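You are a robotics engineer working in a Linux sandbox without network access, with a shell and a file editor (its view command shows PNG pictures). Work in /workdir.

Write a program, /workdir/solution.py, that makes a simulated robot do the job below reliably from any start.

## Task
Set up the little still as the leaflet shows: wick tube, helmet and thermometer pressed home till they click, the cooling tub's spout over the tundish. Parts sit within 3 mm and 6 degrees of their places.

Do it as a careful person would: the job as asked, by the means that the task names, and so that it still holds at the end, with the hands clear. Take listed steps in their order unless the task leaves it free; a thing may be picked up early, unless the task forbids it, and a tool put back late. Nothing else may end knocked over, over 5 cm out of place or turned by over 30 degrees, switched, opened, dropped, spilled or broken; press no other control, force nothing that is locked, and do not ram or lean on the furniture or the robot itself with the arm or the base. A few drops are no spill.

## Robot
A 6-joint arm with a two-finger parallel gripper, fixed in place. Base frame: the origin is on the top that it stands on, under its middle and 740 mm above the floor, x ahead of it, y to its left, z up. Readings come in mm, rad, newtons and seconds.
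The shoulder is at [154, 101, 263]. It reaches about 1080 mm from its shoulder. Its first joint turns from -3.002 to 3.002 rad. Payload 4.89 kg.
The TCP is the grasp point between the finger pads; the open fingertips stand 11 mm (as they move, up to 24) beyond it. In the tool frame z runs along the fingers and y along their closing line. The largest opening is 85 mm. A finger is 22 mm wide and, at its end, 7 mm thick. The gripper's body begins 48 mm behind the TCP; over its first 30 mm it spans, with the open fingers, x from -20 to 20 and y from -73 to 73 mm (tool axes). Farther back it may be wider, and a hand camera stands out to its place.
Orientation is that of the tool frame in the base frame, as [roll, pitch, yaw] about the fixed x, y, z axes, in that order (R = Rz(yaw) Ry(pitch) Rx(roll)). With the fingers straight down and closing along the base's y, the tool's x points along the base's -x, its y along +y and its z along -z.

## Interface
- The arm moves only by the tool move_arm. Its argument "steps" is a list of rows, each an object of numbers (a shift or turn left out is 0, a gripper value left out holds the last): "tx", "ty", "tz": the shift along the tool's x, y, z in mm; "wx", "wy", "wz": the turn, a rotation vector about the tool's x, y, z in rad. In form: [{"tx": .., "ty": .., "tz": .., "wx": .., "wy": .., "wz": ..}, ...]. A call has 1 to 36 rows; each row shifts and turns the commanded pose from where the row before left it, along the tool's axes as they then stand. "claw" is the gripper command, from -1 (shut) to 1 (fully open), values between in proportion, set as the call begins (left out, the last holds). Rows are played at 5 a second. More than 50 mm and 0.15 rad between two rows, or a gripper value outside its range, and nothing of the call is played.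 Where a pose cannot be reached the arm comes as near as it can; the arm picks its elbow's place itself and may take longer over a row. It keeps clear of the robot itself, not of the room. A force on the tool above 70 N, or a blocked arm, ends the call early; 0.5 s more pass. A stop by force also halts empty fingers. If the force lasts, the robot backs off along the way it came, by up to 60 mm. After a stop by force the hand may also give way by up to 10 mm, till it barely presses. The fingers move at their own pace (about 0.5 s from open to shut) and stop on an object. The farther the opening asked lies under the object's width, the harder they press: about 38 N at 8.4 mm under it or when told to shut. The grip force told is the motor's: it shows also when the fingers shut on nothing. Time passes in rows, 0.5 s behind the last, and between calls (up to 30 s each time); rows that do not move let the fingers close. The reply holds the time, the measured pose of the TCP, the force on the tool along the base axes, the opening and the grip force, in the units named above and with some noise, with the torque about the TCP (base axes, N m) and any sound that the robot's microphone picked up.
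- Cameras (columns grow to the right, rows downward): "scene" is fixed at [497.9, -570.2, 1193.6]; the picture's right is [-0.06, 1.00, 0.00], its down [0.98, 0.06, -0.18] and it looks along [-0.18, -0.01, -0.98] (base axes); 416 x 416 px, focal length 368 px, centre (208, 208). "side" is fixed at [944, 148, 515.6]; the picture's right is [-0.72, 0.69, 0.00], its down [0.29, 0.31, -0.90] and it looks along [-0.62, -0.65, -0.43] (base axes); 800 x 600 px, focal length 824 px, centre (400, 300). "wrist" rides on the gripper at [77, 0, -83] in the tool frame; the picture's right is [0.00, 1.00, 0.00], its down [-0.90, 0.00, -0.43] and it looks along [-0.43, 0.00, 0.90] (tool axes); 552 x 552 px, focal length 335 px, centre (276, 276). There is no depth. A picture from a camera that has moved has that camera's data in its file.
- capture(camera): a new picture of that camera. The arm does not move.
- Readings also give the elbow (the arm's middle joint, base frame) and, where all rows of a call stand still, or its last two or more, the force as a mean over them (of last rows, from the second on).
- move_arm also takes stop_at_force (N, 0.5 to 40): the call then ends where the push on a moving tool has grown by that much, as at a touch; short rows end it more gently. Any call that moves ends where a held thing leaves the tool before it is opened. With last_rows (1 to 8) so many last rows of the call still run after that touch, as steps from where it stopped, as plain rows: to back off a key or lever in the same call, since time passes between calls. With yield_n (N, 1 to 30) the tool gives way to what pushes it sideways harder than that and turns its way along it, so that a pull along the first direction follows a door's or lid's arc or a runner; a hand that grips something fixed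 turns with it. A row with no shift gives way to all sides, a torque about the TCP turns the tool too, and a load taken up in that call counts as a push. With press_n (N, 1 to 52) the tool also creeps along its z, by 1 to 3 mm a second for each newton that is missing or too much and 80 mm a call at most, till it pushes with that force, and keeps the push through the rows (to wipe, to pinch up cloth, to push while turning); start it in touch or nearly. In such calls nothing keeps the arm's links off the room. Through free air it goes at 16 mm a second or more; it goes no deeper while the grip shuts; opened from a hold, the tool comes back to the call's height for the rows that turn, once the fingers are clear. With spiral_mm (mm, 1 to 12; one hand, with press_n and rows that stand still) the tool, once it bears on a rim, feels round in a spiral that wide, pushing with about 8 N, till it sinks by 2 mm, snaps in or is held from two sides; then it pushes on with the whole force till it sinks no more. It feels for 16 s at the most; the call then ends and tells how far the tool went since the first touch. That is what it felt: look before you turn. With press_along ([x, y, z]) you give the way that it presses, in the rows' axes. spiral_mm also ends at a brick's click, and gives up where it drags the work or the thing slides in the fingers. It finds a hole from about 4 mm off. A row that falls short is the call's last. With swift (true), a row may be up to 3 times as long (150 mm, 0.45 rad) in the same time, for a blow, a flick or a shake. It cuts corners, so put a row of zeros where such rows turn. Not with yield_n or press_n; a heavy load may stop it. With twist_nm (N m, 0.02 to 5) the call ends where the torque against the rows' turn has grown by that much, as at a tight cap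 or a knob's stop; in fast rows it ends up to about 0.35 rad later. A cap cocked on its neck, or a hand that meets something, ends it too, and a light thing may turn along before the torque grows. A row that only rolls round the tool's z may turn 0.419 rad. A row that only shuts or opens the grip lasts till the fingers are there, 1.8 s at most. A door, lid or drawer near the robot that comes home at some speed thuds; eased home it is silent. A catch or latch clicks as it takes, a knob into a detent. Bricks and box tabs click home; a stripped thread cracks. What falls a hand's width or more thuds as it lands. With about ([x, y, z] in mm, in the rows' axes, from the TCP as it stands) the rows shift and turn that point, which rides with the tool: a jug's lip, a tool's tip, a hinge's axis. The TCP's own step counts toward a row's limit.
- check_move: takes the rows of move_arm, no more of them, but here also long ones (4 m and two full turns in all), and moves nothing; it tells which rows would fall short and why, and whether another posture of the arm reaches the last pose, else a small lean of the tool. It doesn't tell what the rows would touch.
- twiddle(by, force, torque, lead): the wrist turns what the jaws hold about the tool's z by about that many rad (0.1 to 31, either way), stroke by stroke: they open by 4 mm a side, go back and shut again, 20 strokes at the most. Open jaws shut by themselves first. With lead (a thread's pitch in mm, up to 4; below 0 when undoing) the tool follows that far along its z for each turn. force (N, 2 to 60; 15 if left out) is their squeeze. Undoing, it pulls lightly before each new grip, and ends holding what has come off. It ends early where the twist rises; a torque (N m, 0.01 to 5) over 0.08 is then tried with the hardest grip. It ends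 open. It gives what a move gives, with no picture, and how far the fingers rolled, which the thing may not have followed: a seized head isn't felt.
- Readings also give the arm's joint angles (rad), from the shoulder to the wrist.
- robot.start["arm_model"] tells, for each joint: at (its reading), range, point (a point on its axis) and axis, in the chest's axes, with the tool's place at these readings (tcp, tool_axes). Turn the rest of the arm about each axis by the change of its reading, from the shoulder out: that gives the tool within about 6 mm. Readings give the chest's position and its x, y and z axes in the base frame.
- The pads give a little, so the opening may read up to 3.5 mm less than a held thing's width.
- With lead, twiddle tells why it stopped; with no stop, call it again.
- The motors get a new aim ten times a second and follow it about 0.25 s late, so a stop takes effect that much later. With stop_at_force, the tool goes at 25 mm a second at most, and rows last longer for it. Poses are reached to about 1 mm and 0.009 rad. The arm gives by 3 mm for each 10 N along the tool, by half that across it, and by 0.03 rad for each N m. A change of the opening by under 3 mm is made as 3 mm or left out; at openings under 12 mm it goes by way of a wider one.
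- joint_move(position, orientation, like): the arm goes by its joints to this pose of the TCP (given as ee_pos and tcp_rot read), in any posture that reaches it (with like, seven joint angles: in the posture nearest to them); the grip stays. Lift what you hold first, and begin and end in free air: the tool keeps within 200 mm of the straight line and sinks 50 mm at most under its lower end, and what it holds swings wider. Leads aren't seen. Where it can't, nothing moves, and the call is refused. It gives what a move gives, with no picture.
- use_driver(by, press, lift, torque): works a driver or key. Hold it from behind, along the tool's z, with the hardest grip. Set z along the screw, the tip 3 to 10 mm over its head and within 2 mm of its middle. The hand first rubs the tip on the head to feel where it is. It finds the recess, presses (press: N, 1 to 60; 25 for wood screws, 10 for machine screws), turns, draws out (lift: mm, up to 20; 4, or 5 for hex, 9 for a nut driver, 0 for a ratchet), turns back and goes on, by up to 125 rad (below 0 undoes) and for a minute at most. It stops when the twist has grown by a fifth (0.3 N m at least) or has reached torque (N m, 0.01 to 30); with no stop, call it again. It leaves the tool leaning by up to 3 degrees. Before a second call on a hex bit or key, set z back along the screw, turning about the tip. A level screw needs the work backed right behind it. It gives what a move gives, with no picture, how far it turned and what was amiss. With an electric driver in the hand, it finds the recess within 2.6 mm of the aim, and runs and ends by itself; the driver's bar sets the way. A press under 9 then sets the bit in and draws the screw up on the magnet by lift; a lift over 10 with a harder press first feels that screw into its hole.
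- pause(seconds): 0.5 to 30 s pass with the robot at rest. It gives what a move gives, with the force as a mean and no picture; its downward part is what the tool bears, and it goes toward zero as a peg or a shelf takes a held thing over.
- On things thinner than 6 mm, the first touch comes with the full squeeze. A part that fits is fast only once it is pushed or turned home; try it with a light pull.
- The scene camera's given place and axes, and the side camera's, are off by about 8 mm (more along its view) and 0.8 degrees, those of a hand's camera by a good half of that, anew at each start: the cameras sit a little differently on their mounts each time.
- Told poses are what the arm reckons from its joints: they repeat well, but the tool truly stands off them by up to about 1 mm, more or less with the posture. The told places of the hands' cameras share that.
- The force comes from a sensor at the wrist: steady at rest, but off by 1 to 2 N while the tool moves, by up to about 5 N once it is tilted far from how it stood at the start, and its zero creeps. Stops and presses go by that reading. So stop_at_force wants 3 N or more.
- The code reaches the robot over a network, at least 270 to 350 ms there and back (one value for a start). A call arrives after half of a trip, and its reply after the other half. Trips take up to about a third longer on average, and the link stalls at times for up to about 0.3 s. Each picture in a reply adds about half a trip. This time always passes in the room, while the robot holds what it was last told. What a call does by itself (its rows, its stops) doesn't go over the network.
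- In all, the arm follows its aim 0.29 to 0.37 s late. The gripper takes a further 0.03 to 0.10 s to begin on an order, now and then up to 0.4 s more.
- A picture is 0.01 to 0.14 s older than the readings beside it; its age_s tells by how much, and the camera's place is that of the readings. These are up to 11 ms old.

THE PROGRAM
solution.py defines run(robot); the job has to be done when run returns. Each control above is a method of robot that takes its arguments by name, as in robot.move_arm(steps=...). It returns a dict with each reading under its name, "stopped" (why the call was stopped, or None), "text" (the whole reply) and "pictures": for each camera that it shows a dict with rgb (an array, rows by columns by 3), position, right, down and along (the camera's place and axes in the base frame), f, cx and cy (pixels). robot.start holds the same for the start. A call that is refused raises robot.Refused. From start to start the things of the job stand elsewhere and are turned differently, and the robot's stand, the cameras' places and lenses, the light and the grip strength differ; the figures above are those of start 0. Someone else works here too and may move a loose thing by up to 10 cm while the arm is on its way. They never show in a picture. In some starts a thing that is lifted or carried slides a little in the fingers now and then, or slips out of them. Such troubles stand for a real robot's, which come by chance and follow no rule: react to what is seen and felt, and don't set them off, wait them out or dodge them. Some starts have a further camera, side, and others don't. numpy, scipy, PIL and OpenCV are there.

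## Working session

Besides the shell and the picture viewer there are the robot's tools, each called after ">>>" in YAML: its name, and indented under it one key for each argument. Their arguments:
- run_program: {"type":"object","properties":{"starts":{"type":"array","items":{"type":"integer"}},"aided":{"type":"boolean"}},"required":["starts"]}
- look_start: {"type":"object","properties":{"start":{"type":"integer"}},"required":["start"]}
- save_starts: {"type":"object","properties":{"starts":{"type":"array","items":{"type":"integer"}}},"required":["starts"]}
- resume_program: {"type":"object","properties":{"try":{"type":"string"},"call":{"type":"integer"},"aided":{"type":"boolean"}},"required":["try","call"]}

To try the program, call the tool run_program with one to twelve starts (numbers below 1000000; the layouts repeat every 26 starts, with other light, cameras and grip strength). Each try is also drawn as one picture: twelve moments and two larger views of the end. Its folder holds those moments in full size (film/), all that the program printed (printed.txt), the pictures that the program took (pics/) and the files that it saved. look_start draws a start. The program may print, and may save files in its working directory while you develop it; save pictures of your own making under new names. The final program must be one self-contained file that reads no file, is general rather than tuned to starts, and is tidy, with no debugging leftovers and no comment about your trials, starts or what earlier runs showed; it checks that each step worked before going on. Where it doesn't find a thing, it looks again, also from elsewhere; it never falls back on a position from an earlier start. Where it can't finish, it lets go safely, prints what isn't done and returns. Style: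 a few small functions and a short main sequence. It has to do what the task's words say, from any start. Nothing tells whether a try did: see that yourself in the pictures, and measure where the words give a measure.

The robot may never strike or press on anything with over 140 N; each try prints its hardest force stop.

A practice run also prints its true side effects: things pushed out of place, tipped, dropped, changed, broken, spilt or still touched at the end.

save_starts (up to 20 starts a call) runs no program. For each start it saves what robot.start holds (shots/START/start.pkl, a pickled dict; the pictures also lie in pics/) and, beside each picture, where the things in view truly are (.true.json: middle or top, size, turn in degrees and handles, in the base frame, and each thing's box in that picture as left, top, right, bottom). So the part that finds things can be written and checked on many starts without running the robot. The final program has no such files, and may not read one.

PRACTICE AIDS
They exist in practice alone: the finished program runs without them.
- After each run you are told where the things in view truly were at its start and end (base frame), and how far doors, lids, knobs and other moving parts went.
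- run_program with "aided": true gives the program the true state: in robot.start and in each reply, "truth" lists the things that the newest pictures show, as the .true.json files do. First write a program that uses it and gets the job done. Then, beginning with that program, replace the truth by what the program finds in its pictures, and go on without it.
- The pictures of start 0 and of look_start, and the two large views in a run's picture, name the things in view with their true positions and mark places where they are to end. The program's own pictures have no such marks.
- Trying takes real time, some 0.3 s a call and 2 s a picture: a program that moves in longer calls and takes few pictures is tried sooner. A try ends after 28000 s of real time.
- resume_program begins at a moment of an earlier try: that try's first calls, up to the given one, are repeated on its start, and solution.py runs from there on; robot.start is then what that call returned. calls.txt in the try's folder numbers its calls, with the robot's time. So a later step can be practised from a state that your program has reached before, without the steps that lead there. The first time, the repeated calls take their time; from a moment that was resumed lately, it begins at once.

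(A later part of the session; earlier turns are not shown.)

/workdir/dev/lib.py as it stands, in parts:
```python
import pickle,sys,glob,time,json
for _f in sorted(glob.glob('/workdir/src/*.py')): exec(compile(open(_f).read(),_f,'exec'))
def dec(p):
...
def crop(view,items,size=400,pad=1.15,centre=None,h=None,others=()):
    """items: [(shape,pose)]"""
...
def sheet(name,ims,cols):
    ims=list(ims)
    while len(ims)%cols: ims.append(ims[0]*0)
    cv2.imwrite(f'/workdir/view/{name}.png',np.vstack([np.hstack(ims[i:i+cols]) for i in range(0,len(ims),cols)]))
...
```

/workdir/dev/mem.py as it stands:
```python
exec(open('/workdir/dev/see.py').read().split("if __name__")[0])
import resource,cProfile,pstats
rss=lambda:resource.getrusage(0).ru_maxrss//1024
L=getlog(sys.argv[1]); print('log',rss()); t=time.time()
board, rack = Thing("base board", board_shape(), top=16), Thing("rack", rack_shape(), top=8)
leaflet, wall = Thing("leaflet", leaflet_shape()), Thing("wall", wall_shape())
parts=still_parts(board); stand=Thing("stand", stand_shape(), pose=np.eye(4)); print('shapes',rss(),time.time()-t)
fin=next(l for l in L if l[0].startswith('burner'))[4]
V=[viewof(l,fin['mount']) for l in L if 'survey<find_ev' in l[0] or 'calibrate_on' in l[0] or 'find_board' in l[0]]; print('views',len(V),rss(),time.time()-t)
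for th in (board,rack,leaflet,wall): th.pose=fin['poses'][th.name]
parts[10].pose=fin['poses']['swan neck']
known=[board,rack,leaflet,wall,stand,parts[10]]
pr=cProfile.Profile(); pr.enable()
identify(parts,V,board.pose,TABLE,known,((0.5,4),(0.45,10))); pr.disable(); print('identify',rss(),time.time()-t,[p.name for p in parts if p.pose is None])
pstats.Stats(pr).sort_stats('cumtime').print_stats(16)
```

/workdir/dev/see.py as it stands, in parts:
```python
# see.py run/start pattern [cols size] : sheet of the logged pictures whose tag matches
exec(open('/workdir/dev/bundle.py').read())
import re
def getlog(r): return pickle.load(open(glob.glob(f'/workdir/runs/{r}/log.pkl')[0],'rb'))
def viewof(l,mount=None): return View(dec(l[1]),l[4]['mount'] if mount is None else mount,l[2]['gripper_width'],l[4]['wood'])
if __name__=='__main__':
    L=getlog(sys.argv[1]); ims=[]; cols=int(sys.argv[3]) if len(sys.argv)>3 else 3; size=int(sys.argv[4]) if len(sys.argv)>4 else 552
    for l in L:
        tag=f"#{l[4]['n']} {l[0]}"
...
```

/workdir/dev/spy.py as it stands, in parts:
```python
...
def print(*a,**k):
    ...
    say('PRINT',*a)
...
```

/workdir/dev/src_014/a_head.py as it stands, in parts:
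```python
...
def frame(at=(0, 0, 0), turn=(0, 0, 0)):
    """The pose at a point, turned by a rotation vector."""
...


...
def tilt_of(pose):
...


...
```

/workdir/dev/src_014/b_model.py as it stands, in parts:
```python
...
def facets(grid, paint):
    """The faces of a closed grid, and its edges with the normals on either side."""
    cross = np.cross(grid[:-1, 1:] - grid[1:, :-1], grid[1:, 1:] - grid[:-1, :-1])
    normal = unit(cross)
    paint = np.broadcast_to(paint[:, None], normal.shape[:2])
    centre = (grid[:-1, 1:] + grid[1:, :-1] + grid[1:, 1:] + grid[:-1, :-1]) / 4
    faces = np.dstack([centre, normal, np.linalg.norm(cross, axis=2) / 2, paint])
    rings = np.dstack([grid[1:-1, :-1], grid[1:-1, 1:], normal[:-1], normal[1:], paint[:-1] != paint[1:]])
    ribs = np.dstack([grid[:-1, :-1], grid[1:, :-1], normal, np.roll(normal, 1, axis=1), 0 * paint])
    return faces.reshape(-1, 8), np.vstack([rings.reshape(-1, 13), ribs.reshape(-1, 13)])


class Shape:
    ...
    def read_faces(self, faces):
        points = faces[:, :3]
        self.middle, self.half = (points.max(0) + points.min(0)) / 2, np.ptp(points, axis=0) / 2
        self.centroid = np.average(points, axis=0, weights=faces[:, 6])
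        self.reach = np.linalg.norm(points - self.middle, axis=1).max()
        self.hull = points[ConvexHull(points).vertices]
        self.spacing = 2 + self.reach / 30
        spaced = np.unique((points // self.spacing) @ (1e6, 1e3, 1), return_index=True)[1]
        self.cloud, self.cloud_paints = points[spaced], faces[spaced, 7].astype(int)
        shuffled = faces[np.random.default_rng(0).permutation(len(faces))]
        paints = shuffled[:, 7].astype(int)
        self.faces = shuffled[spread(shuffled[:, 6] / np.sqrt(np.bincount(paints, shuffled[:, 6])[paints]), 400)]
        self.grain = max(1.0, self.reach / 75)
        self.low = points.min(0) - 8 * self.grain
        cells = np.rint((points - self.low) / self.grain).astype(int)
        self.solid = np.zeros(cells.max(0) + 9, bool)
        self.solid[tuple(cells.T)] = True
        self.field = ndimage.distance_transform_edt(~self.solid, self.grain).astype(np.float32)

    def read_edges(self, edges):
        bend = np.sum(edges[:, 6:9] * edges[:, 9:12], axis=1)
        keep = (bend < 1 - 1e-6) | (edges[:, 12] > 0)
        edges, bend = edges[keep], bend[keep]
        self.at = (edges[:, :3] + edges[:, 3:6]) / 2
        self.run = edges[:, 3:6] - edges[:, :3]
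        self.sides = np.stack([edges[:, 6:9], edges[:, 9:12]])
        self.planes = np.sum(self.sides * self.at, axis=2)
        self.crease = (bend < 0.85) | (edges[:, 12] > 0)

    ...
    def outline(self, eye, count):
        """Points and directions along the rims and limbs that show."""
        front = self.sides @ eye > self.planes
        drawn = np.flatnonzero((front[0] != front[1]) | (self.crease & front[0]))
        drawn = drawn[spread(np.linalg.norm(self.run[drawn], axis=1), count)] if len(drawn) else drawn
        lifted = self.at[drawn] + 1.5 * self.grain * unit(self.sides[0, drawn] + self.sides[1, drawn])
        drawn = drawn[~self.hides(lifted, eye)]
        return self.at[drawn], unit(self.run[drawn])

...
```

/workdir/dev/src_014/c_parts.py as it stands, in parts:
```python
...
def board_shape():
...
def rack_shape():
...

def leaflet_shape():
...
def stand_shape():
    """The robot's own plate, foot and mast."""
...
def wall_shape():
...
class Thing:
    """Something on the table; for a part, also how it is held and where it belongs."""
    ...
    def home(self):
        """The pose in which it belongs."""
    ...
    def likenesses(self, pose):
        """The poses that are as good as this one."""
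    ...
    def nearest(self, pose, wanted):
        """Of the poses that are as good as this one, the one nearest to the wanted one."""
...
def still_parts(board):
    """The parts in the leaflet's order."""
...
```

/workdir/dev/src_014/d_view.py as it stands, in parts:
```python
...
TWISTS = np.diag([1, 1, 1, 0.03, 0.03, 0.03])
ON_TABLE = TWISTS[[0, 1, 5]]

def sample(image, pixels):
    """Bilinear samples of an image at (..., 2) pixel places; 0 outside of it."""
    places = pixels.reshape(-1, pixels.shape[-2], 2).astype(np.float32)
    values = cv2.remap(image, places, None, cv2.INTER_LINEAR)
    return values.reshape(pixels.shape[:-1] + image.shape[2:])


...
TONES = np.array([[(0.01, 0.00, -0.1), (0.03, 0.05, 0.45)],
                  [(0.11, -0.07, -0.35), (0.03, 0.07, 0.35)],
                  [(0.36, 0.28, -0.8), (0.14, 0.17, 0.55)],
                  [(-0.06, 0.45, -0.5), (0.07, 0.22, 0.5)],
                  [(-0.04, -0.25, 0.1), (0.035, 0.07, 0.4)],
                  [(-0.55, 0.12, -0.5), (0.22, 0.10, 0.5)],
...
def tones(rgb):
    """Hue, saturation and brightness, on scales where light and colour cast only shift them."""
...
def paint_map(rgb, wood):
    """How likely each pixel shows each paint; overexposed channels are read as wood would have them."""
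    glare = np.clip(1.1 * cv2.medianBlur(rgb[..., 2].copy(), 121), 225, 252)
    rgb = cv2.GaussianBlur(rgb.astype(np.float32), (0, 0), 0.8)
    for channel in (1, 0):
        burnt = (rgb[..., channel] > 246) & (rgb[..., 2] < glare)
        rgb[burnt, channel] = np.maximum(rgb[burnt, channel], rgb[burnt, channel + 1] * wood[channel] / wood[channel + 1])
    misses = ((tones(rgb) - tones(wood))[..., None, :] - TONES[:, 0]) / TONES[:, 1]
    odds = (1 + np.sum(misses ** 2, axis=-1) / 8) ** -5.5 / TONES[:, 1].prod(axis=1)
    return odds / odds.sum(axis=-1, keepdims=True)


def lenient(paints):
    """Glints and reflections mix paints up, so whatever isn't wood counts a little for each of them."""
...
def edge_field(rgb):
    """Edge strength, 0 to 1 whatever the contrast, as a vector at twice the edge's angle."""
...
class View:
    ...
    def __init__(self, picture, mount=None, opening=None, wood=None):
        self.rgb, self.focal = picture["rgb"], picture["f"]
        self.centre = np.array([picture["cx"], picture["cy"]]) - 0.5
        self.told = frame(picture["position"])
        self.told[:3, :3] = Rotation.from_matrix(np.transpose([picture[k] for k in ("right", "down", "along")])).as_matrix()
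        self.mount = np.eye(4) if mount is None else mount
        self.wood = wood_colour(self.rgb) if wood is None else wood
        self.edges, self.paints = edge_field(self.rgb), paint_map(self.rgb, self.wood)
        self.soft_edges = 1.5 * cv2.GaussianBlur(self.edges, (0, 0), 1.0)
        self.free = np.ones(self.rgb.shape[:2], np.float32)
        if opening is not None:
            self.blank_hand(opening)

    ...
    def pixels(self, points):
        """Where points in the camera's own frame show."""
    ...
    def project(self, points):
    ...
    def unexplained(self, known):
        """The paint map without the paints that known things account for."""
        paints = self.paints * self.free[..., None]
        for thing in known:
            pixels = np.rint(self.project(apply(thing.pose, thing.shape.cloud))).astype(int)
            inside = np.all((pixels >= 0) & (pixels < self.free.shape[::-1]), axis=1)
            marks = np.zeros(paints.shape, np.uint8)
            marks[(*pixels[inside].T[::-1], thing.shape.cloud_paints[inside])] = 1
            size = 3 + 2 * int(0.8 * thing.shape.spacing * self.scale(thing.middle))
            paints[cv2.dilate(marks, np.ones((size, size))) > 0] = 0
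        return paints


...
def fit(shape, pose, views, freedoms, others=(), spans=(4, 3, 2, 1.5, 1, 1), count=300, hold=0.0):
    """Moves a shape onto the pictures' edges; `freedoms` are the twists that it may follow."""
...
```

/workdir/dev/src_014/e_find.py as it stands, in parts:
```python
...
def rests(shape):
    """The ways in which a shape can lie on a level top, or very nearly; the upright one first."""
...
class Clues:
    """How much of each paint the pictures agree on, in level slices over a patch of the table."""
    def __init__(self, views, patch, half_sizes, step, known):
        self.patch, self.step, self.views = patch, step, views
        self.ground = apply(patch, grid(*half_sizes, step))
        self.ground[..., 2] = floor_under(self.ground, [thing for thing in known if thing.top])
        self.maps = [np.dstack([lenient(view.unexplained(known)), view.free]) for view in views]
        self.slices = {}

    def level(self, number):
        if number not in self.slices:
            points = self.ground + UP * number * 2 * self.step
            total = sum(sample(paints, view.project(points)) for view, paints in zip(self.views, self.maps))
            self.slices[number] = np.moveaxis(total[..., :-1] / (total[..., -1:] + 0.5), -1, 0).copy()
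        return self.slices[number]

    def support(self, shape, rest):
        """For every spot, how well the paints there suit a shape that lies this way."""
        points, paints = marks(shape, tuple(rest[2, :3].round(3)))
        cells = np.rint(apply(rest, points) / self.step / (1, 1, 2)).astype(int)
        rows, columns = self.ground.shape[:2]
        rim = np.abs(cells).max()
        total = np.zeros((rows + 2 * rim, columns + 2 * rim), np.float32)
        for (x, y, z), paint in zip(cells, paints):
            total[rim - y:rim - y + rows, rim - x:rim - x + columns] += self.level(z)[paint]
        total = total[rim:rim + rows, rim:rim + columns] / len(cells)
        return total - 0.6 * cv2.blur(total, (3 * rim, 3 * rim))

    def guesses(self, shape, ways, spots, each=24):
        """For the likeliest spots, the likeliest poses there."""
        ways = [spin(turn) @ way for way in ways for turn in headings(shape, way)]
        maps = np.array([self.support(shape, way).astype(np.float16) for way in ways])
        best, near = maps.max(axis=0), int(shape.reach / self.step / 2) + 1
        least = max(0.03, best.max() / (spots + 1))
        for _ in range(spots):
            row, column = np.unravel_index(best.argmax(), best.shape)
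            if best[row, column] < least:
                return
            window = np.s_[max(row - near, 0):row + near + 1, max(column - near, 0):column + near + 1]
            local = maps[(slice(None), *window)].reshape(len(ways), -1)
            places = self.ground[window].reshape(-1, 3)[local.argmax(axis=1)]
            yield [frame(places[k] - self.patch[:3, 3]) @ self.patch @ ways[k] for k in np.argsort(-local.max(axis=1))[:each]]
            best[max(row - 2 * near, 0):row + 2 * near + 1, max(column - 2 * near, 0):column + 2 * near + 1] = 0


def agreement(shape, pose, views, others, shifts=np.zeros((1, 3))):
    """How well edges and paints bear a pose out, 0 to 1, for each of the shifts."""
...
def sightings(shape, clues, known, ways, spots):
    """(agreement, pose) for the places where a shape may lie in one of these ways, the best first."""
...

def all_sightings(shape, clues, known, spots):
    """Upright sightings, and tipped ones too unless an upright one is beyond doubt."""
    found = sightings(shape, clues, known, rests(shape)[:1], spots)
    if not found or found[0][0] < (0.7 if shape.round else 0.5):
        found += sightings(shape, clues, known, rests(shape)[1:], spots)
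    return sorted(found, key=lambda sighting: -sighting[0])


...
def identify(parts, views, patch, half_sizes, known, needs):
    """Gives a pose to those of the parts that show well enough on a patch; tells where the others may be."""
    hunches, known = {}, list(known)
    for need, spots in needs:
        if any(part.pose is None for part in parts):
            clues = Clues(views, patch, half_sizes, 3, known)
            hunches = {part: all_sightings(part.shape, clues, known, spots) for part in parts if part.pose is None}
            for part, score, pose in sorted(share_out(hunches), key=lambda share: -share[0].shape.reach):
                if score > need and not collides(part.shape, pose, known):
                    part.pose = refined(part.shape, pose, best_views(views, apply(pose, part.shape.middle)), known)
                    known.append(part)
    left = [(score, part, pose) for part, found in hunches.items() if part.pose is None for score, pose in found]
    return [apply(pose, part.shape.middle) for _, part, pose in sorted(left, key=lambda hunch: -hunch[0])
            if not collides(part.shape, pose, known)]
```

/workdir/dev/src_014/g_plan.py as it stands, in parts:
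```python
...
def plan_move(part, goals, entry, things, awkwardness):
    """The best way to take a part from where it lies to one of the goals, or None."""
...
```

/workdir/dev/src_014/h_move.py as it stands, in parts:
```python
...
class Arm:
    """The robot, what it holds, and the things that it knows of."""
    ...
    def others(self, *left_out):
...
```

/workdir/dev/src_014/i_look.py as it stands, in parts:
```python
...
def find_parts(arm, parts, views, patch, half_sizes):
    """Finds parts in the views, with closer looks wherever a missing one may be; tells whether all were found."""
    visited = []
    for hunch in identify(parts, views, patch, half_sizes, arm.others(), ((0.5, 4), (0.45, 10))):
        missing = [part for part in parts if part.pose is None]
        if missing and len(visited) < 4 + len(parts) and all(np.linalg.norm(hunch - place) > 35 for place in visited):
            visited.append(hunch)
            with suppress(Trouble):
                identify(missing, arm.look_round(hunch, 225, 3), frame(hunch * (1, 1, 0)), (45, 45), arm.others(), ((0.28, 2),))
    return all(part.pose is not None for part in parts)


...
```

```bash
cd /workdir; export OMP_NUM_THREADS=1 OPENBLAS_NUM_THREADS=1; cat > dev/sub.py <<'E'
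def sub(f,*pairs):
    p='/workdir/src/'+f+'.py' if '/' not in f else f; s=open(p).read()
    for a,b in zip(pairs[::2],pairs[1::2]):
        assert s.count(a)==1,(f,s.count(a),a)
        s=s.replace(a,b)
    open(p,'w').write(s)
E
cat > /tmp/e.py <<'E'
exec(open('/workdir/dev/sub.py').read())
sub('b_model',
'''    return faces.reshape(-1, 8), np.vstack([rings.reshape(-1, 13), ribs.reshape(-1, 13)])
''','''    edges = np.vstack([rings.reshape(-1, 13), ribs.reshape(-1, 13)])
    marked = (np.sum(edges[:, 6:9] * edges[:, 9:12], axis=1) < 1 - 1e-6) | (edges[:, 12] > 0)
    return faces.reshape(-1, 8), edges[marked].astype(np.float32)
''',
'''        bend = np.sum(edges[:, 6:9] * edges[:, 9:12], axis=1)
        keep = (bend < 1 - 1e-6) | (edges[:, 12] > 0)
        edges, bend = edges[keep], bend[keep]
''','',
'''        self.crease = (bend < 0.85) | (edges[:, 12] > 0)''','''        self.crease = (np.sum(self.sides[0] * self.sides[1], axis=1) < 0.85) | (edges[:, 12] > 0)''',
'''        front = self.sides @ eye > self.planes''','''        front = self.sides @ eye.astype(np.float32) > self.planes''',
'''        self.solid[tuple(cells.T)] = True
        self.field = ndimage.distance_transform_edt(~self.solid, self.grain).astype(np.float32)''',
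'''        self.solid[tuple(cells.T)] = True
        self.field = ndimage.distance_transform_edt(~self.solid, self.grain).astype(np.float32)''')
sub('d_view',
'''def sample(image, pixels):
    """Bilinear samples of an image at (..., 2) pixel places; 0 outside of it."""
    places = pixels.reshape(-1, pixels.shape[-2], 2).astype(np.float32)
    values = cv2.remap(image, places, None, cv2.INTER_LINEAR)
    return values.reshape(pixels.shape[:-1] + image.shape[2:])
''','''def packed(image, kind=np.uint8):
    """A map in whole 255ths, to save memory."""
    return np.rint(255 * image).astype(kind)


def sample(image, pixels):
    """Bilinear samples of a packed map at (..., 2) pixel places; 0 outside of it."""
    places = pixels.reshape(-1, pixels.shape[-2], 2).astype(np.float32)
    values = cv2.remap(image, places, None, cv2.INTER_LINEAR)
    return values.reshape(pixels.shape[:-1] + image.shape[2:]) / np.float32(255)
''',
'''    misses = ((tones(rgb) - tones(wood))[..., None, :] - TONES[:, 0]) / TONES[:, 1]
    odds = (1 + np.sum(misses ** 2, axis=-1) / 8) ** -5.5 / TONES[:, 1].prod(axis=1)
''','''    shades = tones(rgb) - tones(wood)
    odds = np.dstack([(1 + (shades - mean) ** 2 @ width ** -2 / 8) ** -5.5 / width.prod() for mean, width in TONES])
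''',
'''        self.edges, self.paints = edge_field(self.rgb), paint_map(self.rgb, self.wood)
        self.soft_edges = 1.5 * cv2.GaussianBlur(self.edges, (0, 0), 1.0)
        self.free = np.ones(self.rgb.shape[:2], np.float32)
''','''        self.edges, self.paints = packed(edge_field(self.rgb), np.int16), packed(paint_map(self.rgb, self.wood))
        self.soft_edges = cv2.GaussianBlur(3 * self.edges // 2, (0, 0), 1.0)
        self.free = packed(np.ones(self.rgb.shape[:2]))
''',
'''        paints = self.paints * self.free[..., None]
''','''        paints = self.paints * (self.free[..., None] > 0) / np.float32(255)
''')
sub('e_find',
'''np.dstack([lenient(view.unexplained(known)), view.free])''','''np.dstack([packed(lenient(view.unexplained(known))), view.free])''',
'''np.moveaxis(total[..., :-1] / (total[..., -1:] + 0.5), -1, 0).copy()''','''np.moveaxis(packed(total[..., :-1] / (total[..., -1:] + 0.5)), -1, 0).copy()''',
'''columns + 2 * rim), np.float32)''','''columns + 2 * rim), np.int16)''',
'''        total = total[rim:rim + rows, rim:rim + columns] / len(cells)
        return total - 0.6 * cv2.blur(total, (3 * rim, 3 * rim))''','''        total = total[rim:rim + rows, rim:rim + columns] / np.float32(255 * len(cells))
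        return packed(np.maximum(total - 0.6 * cv2.blur(total, (3 * rim, 3 * rim)), 0))''',
'''        maps = np.array([self.support(shape, way).astype(np.float16) for way in ways])
''','''        maps = np.empty((len(ways), *self.ground.shape[:2]), np.uint8)
        for plane, way in zip(maps, ways):
            plane[:] = self.support(shape, way)
''',
'''least = max(0.03, best.max() / (spots + 1))''','''least = max(8, best.max() / (spots + 1))''',
'''np.argsort(-local.max(axis=1))[:each]]''','''np.argsort(local.max(axis=1))[::-1][:each]]''')
E
python /tmp/e.py; python dev/mem.py 014_start41 | cut -c1-150 | head -24
```

```text
log 104
shapes 240 2.511944532394409
views 15 297 4.414478063583374
identify 448 56.99053716659546 []
         11032214 function calls in 52.573 seconds

   Ordered by: cumulative time
   List reduced from 228 to 16 due to restriction <16>

   ncalls  tottime  percall  cumtime  percall filename:lineno(function)
        1    0.001    0.001   52.574   52.574 /workdir/src/e_find.py:182(identify)
       13    0.001    0.000   47.851    3.681 /workdir/src/e_find.py:146(all_sightings)
       22    0.030    0.001   47.815    2.173 /workdir/src/e_find.py:133(sightings)
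     2244    1.758    0.001   31.886    0.014 /workdir/src/e_find.py:96(agreement)
    12843    0.435    0.000   19.284    0.002 /workdir/src/d_view.py:131(outline)
    23381    0.249    0.000   10.697    0.000 /workdir/src/d_view.py:125(open_to)
      263    0.029    0.000   10.630    0.040 /workdir/src/d_view.py:205(fit)
    12843    2.832    0.000   10.043    0.001 /workdir/src/b_model.py:122(outline)
    87367    0.225    0.000    9.522    0.000 /workdir/src/d_view.py:118(project)
    61933    5.723    0.000    9.289    0.000 /workdir/src/b_model.py:108(hides)
     1068    0.037    0.000    8.751    0.008 /workdir/src/d_view.py:180(edge_pairs)
    23202    1.618    0.000    8.507    0.000 /workdir/src/d_view.py:76(hidden)
      134    0.188    0.001    7.966    0.059 /workdir/src/e_find.py:77(guesses)
     2176    3.227    0.001    7.670    0.004 /workdir/src/e_find.py:65(support)
```

```bash
cd /workdir; export OMP_NUM_THREADS=1 OPENBLAS_NUM_THREADS=1; cat > /tmp/e.py <<'E'
exec(open('/workdir/dev/sub.py').read())
sub('e_find',
'''def all_sightings(shape, clues, known, spots):
    """Upright sightings, and tipped ones too unless an upright one is beyond doubt."""
    found = sightings(shape, clues, known, rests(shape)[:1], spots)
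    if not found or found[0][0] < (0.7 if shape.round else 0.5):
        found += sightings(shape, clues, known, rests(shape)[1:], spots)
    return sorted(found, key=lambda sighting: -sighting[0])
''','''def all_sightings(parts, clues, known, spots):
    """For each part its upright sightings, and tipped ones too unless an upright one is beyond doubt."""
    hunches = {}
    for part in parts:
        found = sightings(part.shape, clues, known, rests(part.shape)[:1], spots)
        if not found or found[0][0] < (0.7 if part.shape.round else 0.5):
            found += sightings(part.shape, clues, known, rests(part.shape)[1:], spots)
        hunches[part] = sorted(found, key=lambda sighting: -sighting[0])
    return hunches
''',
'''        if any(part.pose is None for part in parts):
            clues = Clues(views, patch, half_sizes, 3, known)
            hunches = {part: all_sightings(part.shape, clues, known, spots) for part in parts if part.pose is None}
''','''        missing = [part for part in parts if part.pose is None]
        if missing:
            hunches = all_sightings(missing, Clues(views, patch, half_sizes, 3, known), known, spots)
''')
E
python /tmp/e.py; python dev/mem.py 014_start41 | cut -c1-150 | head -4
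cat > /tmp/p.py <<'E'
exec(open('/workdir/dev/see.py').read().split("if __name__")[0])
import cProfile,pstats
L=getlog('014_start41')
board, rack = Thing("base board", board_shape(), top=16), Thing("rack", rack_shape(), top=8)
leaflet, wall = Thing("leaflet", leaflet_shape()), Thing("wall", wall_shape())
parts=still_parts(board); stand=Thing("stand", stand_shape(), pose=np.eye(4))
T=[*parts,board,rack,leaflet,wall,stand]
l=next(l for l in L if l[4]['n']==73)
for t in T: t.pose=l[4]['poses'][t.name]
class R: start=l[2]
arm=Arm(R,T); part=parts[1]
pr=cProfile.Profile(); pr.enable()
p=plan_move(part, part.likenesses(part.home), part.entry, arm.others(part), arm.awkwardness); pr.disable(); print(p.cost)
pstats.Stats(pr).sort_stats('cumtime').print_stats(14)
E
python /tmp/p.py | cut -c1-150
```

```text
log 105
shapes 241 1.624030351638794
views 15 298 3.065760612487793
identify 397 42.81434416770935 []
8.815518750645706
         10918056 function calls in 23.542 seconds

   Ordered by: cumulative time
   List reduced from 172 to 14 due to restriction <14>

   ncalls  tottime  percall  cumtime  percall filename:lineno(function)
        1    0.003    0.003   23.542   23.542 /workdir/src/g_plan.py:114(plan_move)
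      118    0.004    0.000   23.331    0.198 /workdir/src/g_plan.py:108(best_tool)
      118    0.008    0.000   23.157    0.196 /workdir/src/g_plan.py:47(cheapest)
     1317    0.006    0.000   23.147    0.018 /workdir/src/g_plan.py:111(<lambda>)
     1317    0.038    0.000   23.142    0.018 /workdir/src/g_plan.py:59(access_cost)
     7073    0.074    0.000   22.819    0.003 /workdir/src/g_plan.py:22(body_gaps)
    14149    3.764    0.000   18.518    0.001 /workdir/src/f_arm.py:92(gaps)
    64439    1.082    0.000    6.039    0.000 /workdir/src/b_model.py:101(distance)
   296415    3.353    0.000    3.353    0.000 {method 'reduce' of 'numpy.ufunc' objects}
     7073    0.130    0.000    2.722    0.000 /workdir/src/f_arm.py:81(arm_balls)
   307181    2.301    0.000    2.354    0.000 /workdir/src/a_head.py:53(apply)
    64439    2.187    0.000    2.187    0.000 {built-in method scipy.ndimage._nd_image.geometric_transform}
```

```bash
cd /workdir; export OMP_NUM_THREADS=1 OPENBLAS_NUM_THREADS=1; cat > dev/world.py <<'E'
exec(open('/workdir/dev/see.py').read().split("if __name__")[0])
np.set_printoptions(precision=1,suppress=True,linewidth=200,legacy='1.25')
board, rack = Thing("base board", board_shape(), top=16), Thing("rack", rack_shape(), top=8)
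leaflet, wall = Thing("leaflet", leaflet_shape()), Thing("wall", wall_shape())
parts=still_parts(board); stand=Thing("stand", stand_shape(), pose=np.eye(4))
T=[*parts,board,rack,leaflet,wall,stand]; P={t.name:t for t in T}
def at(L,n):
    l=next(l for l in L if l[4]['n']==n)
    for t in T: t.pose=l[4]['poses'][t.name]
    return l
def armat(l):
    class R: start=l[2]
    a=Arm(R,T); a.mount,a.wood=l[4]['mount'],l[4]['wood']; return a
def tru(l,p): return next((t for t in l[3] or [] if t['name'].split()[-1]=={'wick tube':'tube','swan neck':'pipe','base board':'board'}.get(p.name,p.name)),None)
E
cat > /tmp/p.py <<'E'
exec(open('/workdir/dev/world.py').read())
L=getlog('014_start41'); p=P['tundish']
for l in L:
    t=tru(l,p)
    if t and l[4]['n']>355: print(l[4]['n'],t['centre'],t['tilt'],t['yaw'],end=' | ')
ls=[l for l in L if l[0].startswith('tundish') and 'misfit' in l[0]]; at(L,ls[1][4]['n']); V=[viewof(l) for l in ls]; ims=[]
oth=armat(ls[1]).others(p); home=p.nearest(p.home,p.pose)
for hold in (30,3):
    pose=fit(p.shape,home,V,TWISTS,oth,count=500,hold=(0,0,0,hold,hold,0)); print(hold,np.degrees(tilt_of(pose)),pose[:3,3]-home[:3,3],agreement(p.shape,pose,V,oth))
    ims+=[crop(v,[(p.shape,pose)],500,1.5,others=oth) for v in V]
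ims+=[crop(v,[],500,centre=v.project(p.middle),h=60) for v in V]
sheet('see',ims,3)
E
python /tmp/p.py | cut -c1-1500
```

```text
357 [300.0, -471.0, 95.0] 1 28.0 | 365 [299.0, -470.0, 62.0] 4 28.0 | 368 [299.0, -470.0, 62.0] 4 28.0 | 371 [299.0, -470.0, 62.0] 4 28.0 | 377 [299.0, -470.0, 62.0] 4 28.0 | 388 [299.0, -470.0, 62.0] 4 28.0 | 397 [299.0, -470.0, 62.0] 4 28.0 | 399 [299.0, -470.0, 62.0] 4 28.0 | 402 [299.0, -470.0, 62.0] 4 28.0 | 408 [299.0, -470.0, 62.0] 4 28.0 | 419 [299.0, -470.0, 62.0] 4 28.0 | 427 [299.0, -470.0, 62.0] 4 28.0 | 429 [299.0, -470.0, 62.0] 4 28.0 | 432 [299.0, -470.0, 62.0] 4 28.0 | 435 [299.0, -470.0, 62.0] 4 28.0 | 445 [299.0, -470.0, 62.0] 4 28.0 | 453 [299.0, -470.0, 62.0] 4 28.0 | 455 [299.0, -470.0, 62.0] 4 28.0 | 458 [299.0, -470.0, 62.0] 4 28.0 | 461 [299.0, -470.0, 62.0] 4 28.0 | 464 [299.0, -470.0, 62.0] 4 28.0 | 470 [299.0, -470.0, 62.0] 4 28.0 | 473 [299.0, -470.0, 62.0] 4 28.0 | 476 [299.0, -470.0, 62.0] 4 28.0 | 480 [299.0, -470.0, 62.0] 4 28.0 | 486 [299.0, -470.0, 62.0] 4 28.0 | 494 [299.0, -470.0, 62.0] 4 28.0 | 502 [299.0, -470.0, 62.0] 4 28.0 | 504 [299.0, -470.0, 62.0] 4 28.0 | 507 [299.0, -470.0, 62.0] 4 28.0 | 513 [299.0, -470.0, 62.0] 4 28.0 | 525 [299.0, -470.0, 62.0] 4 28.0 | 542 [299.0, -470.0, 62.0] 4 28.0 | 545 [299.0, -470.0, 62.0] 4 28.0 | 30 0.31463765414948996 [ 0.  -0.2  0.8] [0.5]
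3 2.1364082354078513 [ 0.9 -0.6  0.8] [0.5]
```

View /workdir/view/see.png

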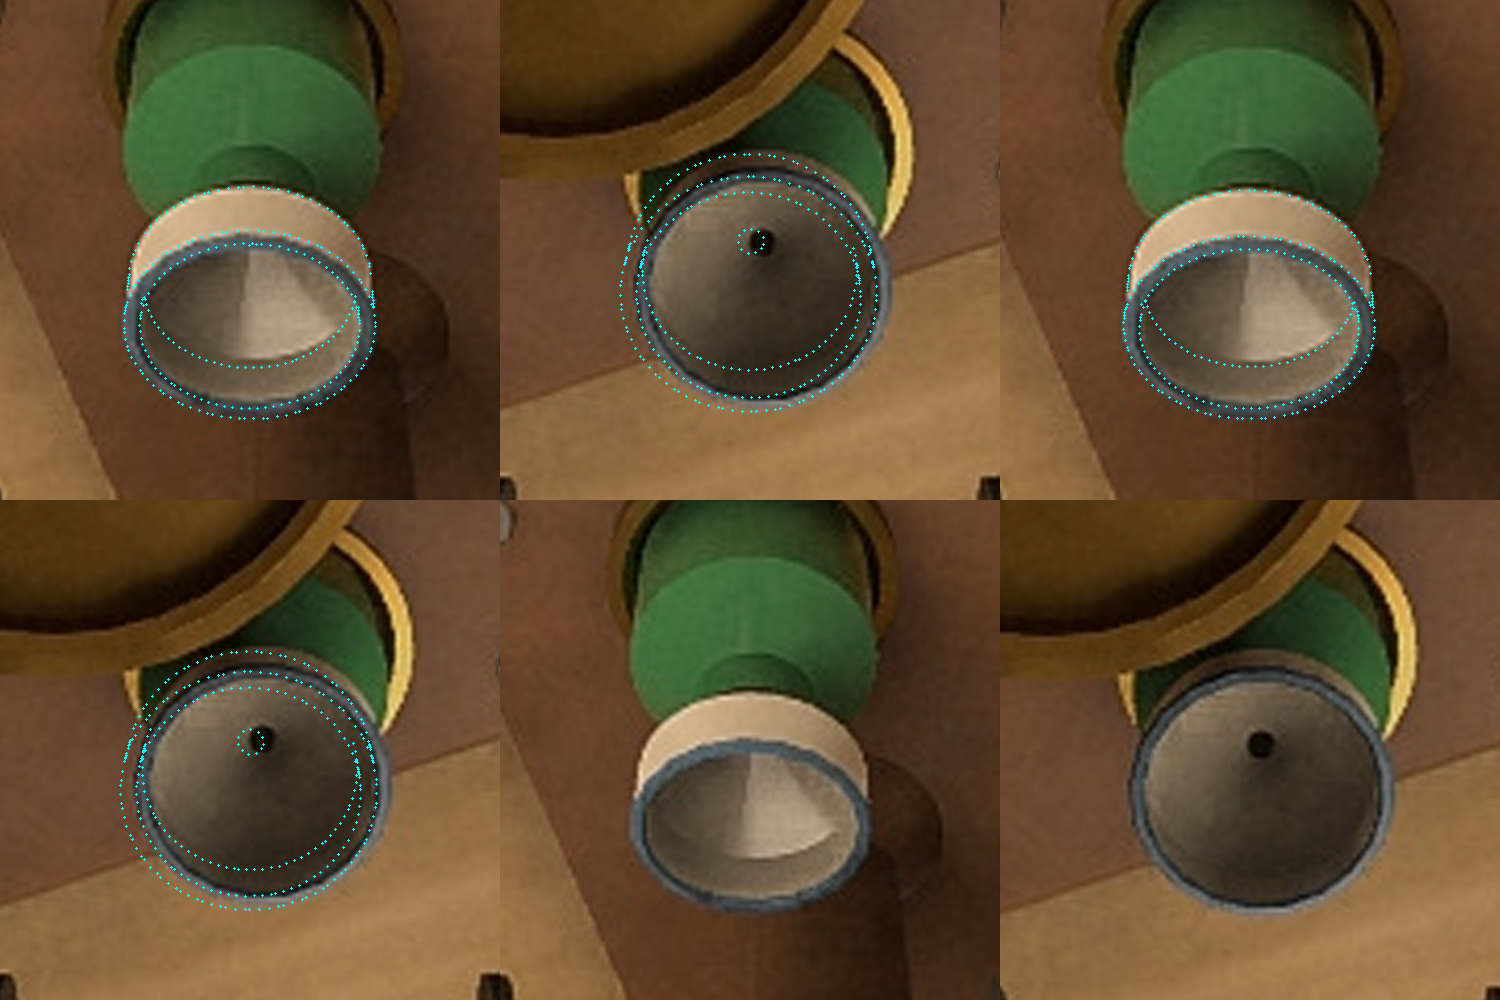

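```bash
cd /workdir; export OMP_NUM_THREADS=1 OPENBLAS_NUM_THREADS=1; cat > /tmp/p.py <<'E'
exec(open('/workdir/dev/world.py').read())
L=getlog('014_start41'); b0=None
for p in parts:
    ls=[l for l in L if l[0].startswith(p.name) and ('misfit' in l[0] or 'aim' in l[0])][-3:]
    out=[]
    for l in ls:
        at(L,l[4]['n']); v=viewof(l); a=armat(l)
        if b0 is None: b0=board.pose
        s2=fit(board.shape,b0,[v],ON_TABLE[:2],a.others(board),count=900,hold=5)[:3,3]-b0[:3,3]
        s3=fit(board.shape,b0,[v],TWISTS[:3],a.others(board),count=900,hold=5)[:3,3]-b0[:3,3]
        s=f'{s2[:2]} {s3}'
        if 'misfit' in l[0]:
            home=p.nearest(p.home,p.pose)
            d=fit(p.shape,frame(s2)@home,[v],ON_TABLE[:2],a.others(p),count=500)[:3,3]-home[:3,3]
            s+=f' part {(d-s2)[:2]}'
        else:
            t=tru(l,p); s+=f' hand err {p.middle-t["centre"]}'
        out.append(s)
    print(p.name[:7].ljust(7),' | '.join(out))
E
python /tmp/p.py | cut -c1-250
```

```text
burner  [ 0.  -0.1] [ 0.  -0.1  0.2] hand err [ 0.9 -0.5 -0.5] | [ 0.3 -0.3] [ 0.3 -0.4  0.4] part [-0.6 -0.8] | [1.2 0.5] [0.9 0.7 0.5] part [-0.3 -0.7]
wick tu [0.1 0.8] [-0.2  0.8  0.6] hand err [-0.1  0.2 -0.2] | [-0.1  0.6] [-0.2  0.5  0.3] part [-0.1 -0.8] | [ 0.5 -0.3] [ 0.8 -0.2  0.5] part [ 0.6 -0.9]
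trivet  [ 1.1 -0.2] [ 1.3 -0.1  0.2] hand err [ 1.1  0.1 -0.1] | [ 1.2 -0.1] [ 1.3 -0.   0.2] part [-0.4  0.1] | [0.1 0.6] [-0.2  0.4  0.6] part [0.2 0. ]
boiler  [-0.4  0.2] [-0.6 -0.2  0.5] hand err [ 1.4 -0.5  0.2] | [-0.4  0.1] [-0.4  0.   0.1] part [-0.2 -0. ] | [1.  0.2] [1.  0.1 0.2] part [-0.6 -1.7]
sieve   [-0.1  0.2] [-0.2  0.   0.3] hand err [1.7 0.  0.3] | [0. 0.] [ 0.  -0.1  0.2] part [-0.4  0.1] | [1.5 0.1] [1.7 0.1 0.3] part [-1.1 -0.9]
helmet  [ 1.  -0.1] [ 1.3 -0.   0.2] hand err [ 0.7 -1.2 -0.1] | [ 1.6 -0.1] [ 1.6 -0.   0.3] part [-0.5 -0.6] | [0.1 0. ] [ 0.1 -0.   0.1] part [-0.   1.2]
flask   [-0.   0.4] [-0.   0.4  0.1] hand err [ 0.2 -0.1  0.2] | [0.8 0.1] [0.3 0.9 0.9] part [ 0.2 -1.3] | [-0.3 -0. ] [-0.3 -0.   0.1] part [-1.8 -0.1]
tundish [-1.2 -0.2] [-1.2 -0.2 -0. ] hand err [-0.1 -0.2 -0.2] | [-0.8 -0.4] [-0.9 -0.4 -0.1] part [0.1 0.3] | [0.2 1.5] [0.2 1.5 0.2] part [-0.2  0.3]
tub     [ 0.6 -0.2] [ 0.6 -0.2  0. ] hand err [-0.5 -0.   0.1] | [ 0.5 -0.2] [ 0.5 -0.1  0.3] part [-1.5  0.5] | [-0.1  0.5] [-0.2  0.5  0.3] part [-0.5  1.2]
worm    [-0.3  0.4] [-0.4  0.5  0.3] hand err [ 0.9 -0.5 -0.1] | [-0.2  0.4] [-0.6  0.5  0.4] part [-0.3 -0.5] | [ 0.7 -0.4] [ 0.7 -0.4  0.4] part [-0.9 -1.6]
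swan ne [0.7 0.5] [0.7 0.5 0.4] hand err [ 1.4 -6.7 -3.2] | [0.8 0.6] [0.8 0.5 0.4] part [-0.3 -1.9] | [-0.1  0.1] [-0.1  0.1  0.3] part [-0.3 -1. ]
thermom [-0.  -0.2] [-0.  -0.3  0.1] hand err [ 0.9  0.1 -0.2] | [ 0.4 -0.4] [ 0.4 -0.6  0.3] part [-1.   1.2] | [ 0.9 -0.4] [ 1.  -0.2 -0.4] part [-0.8 -1. ]
```

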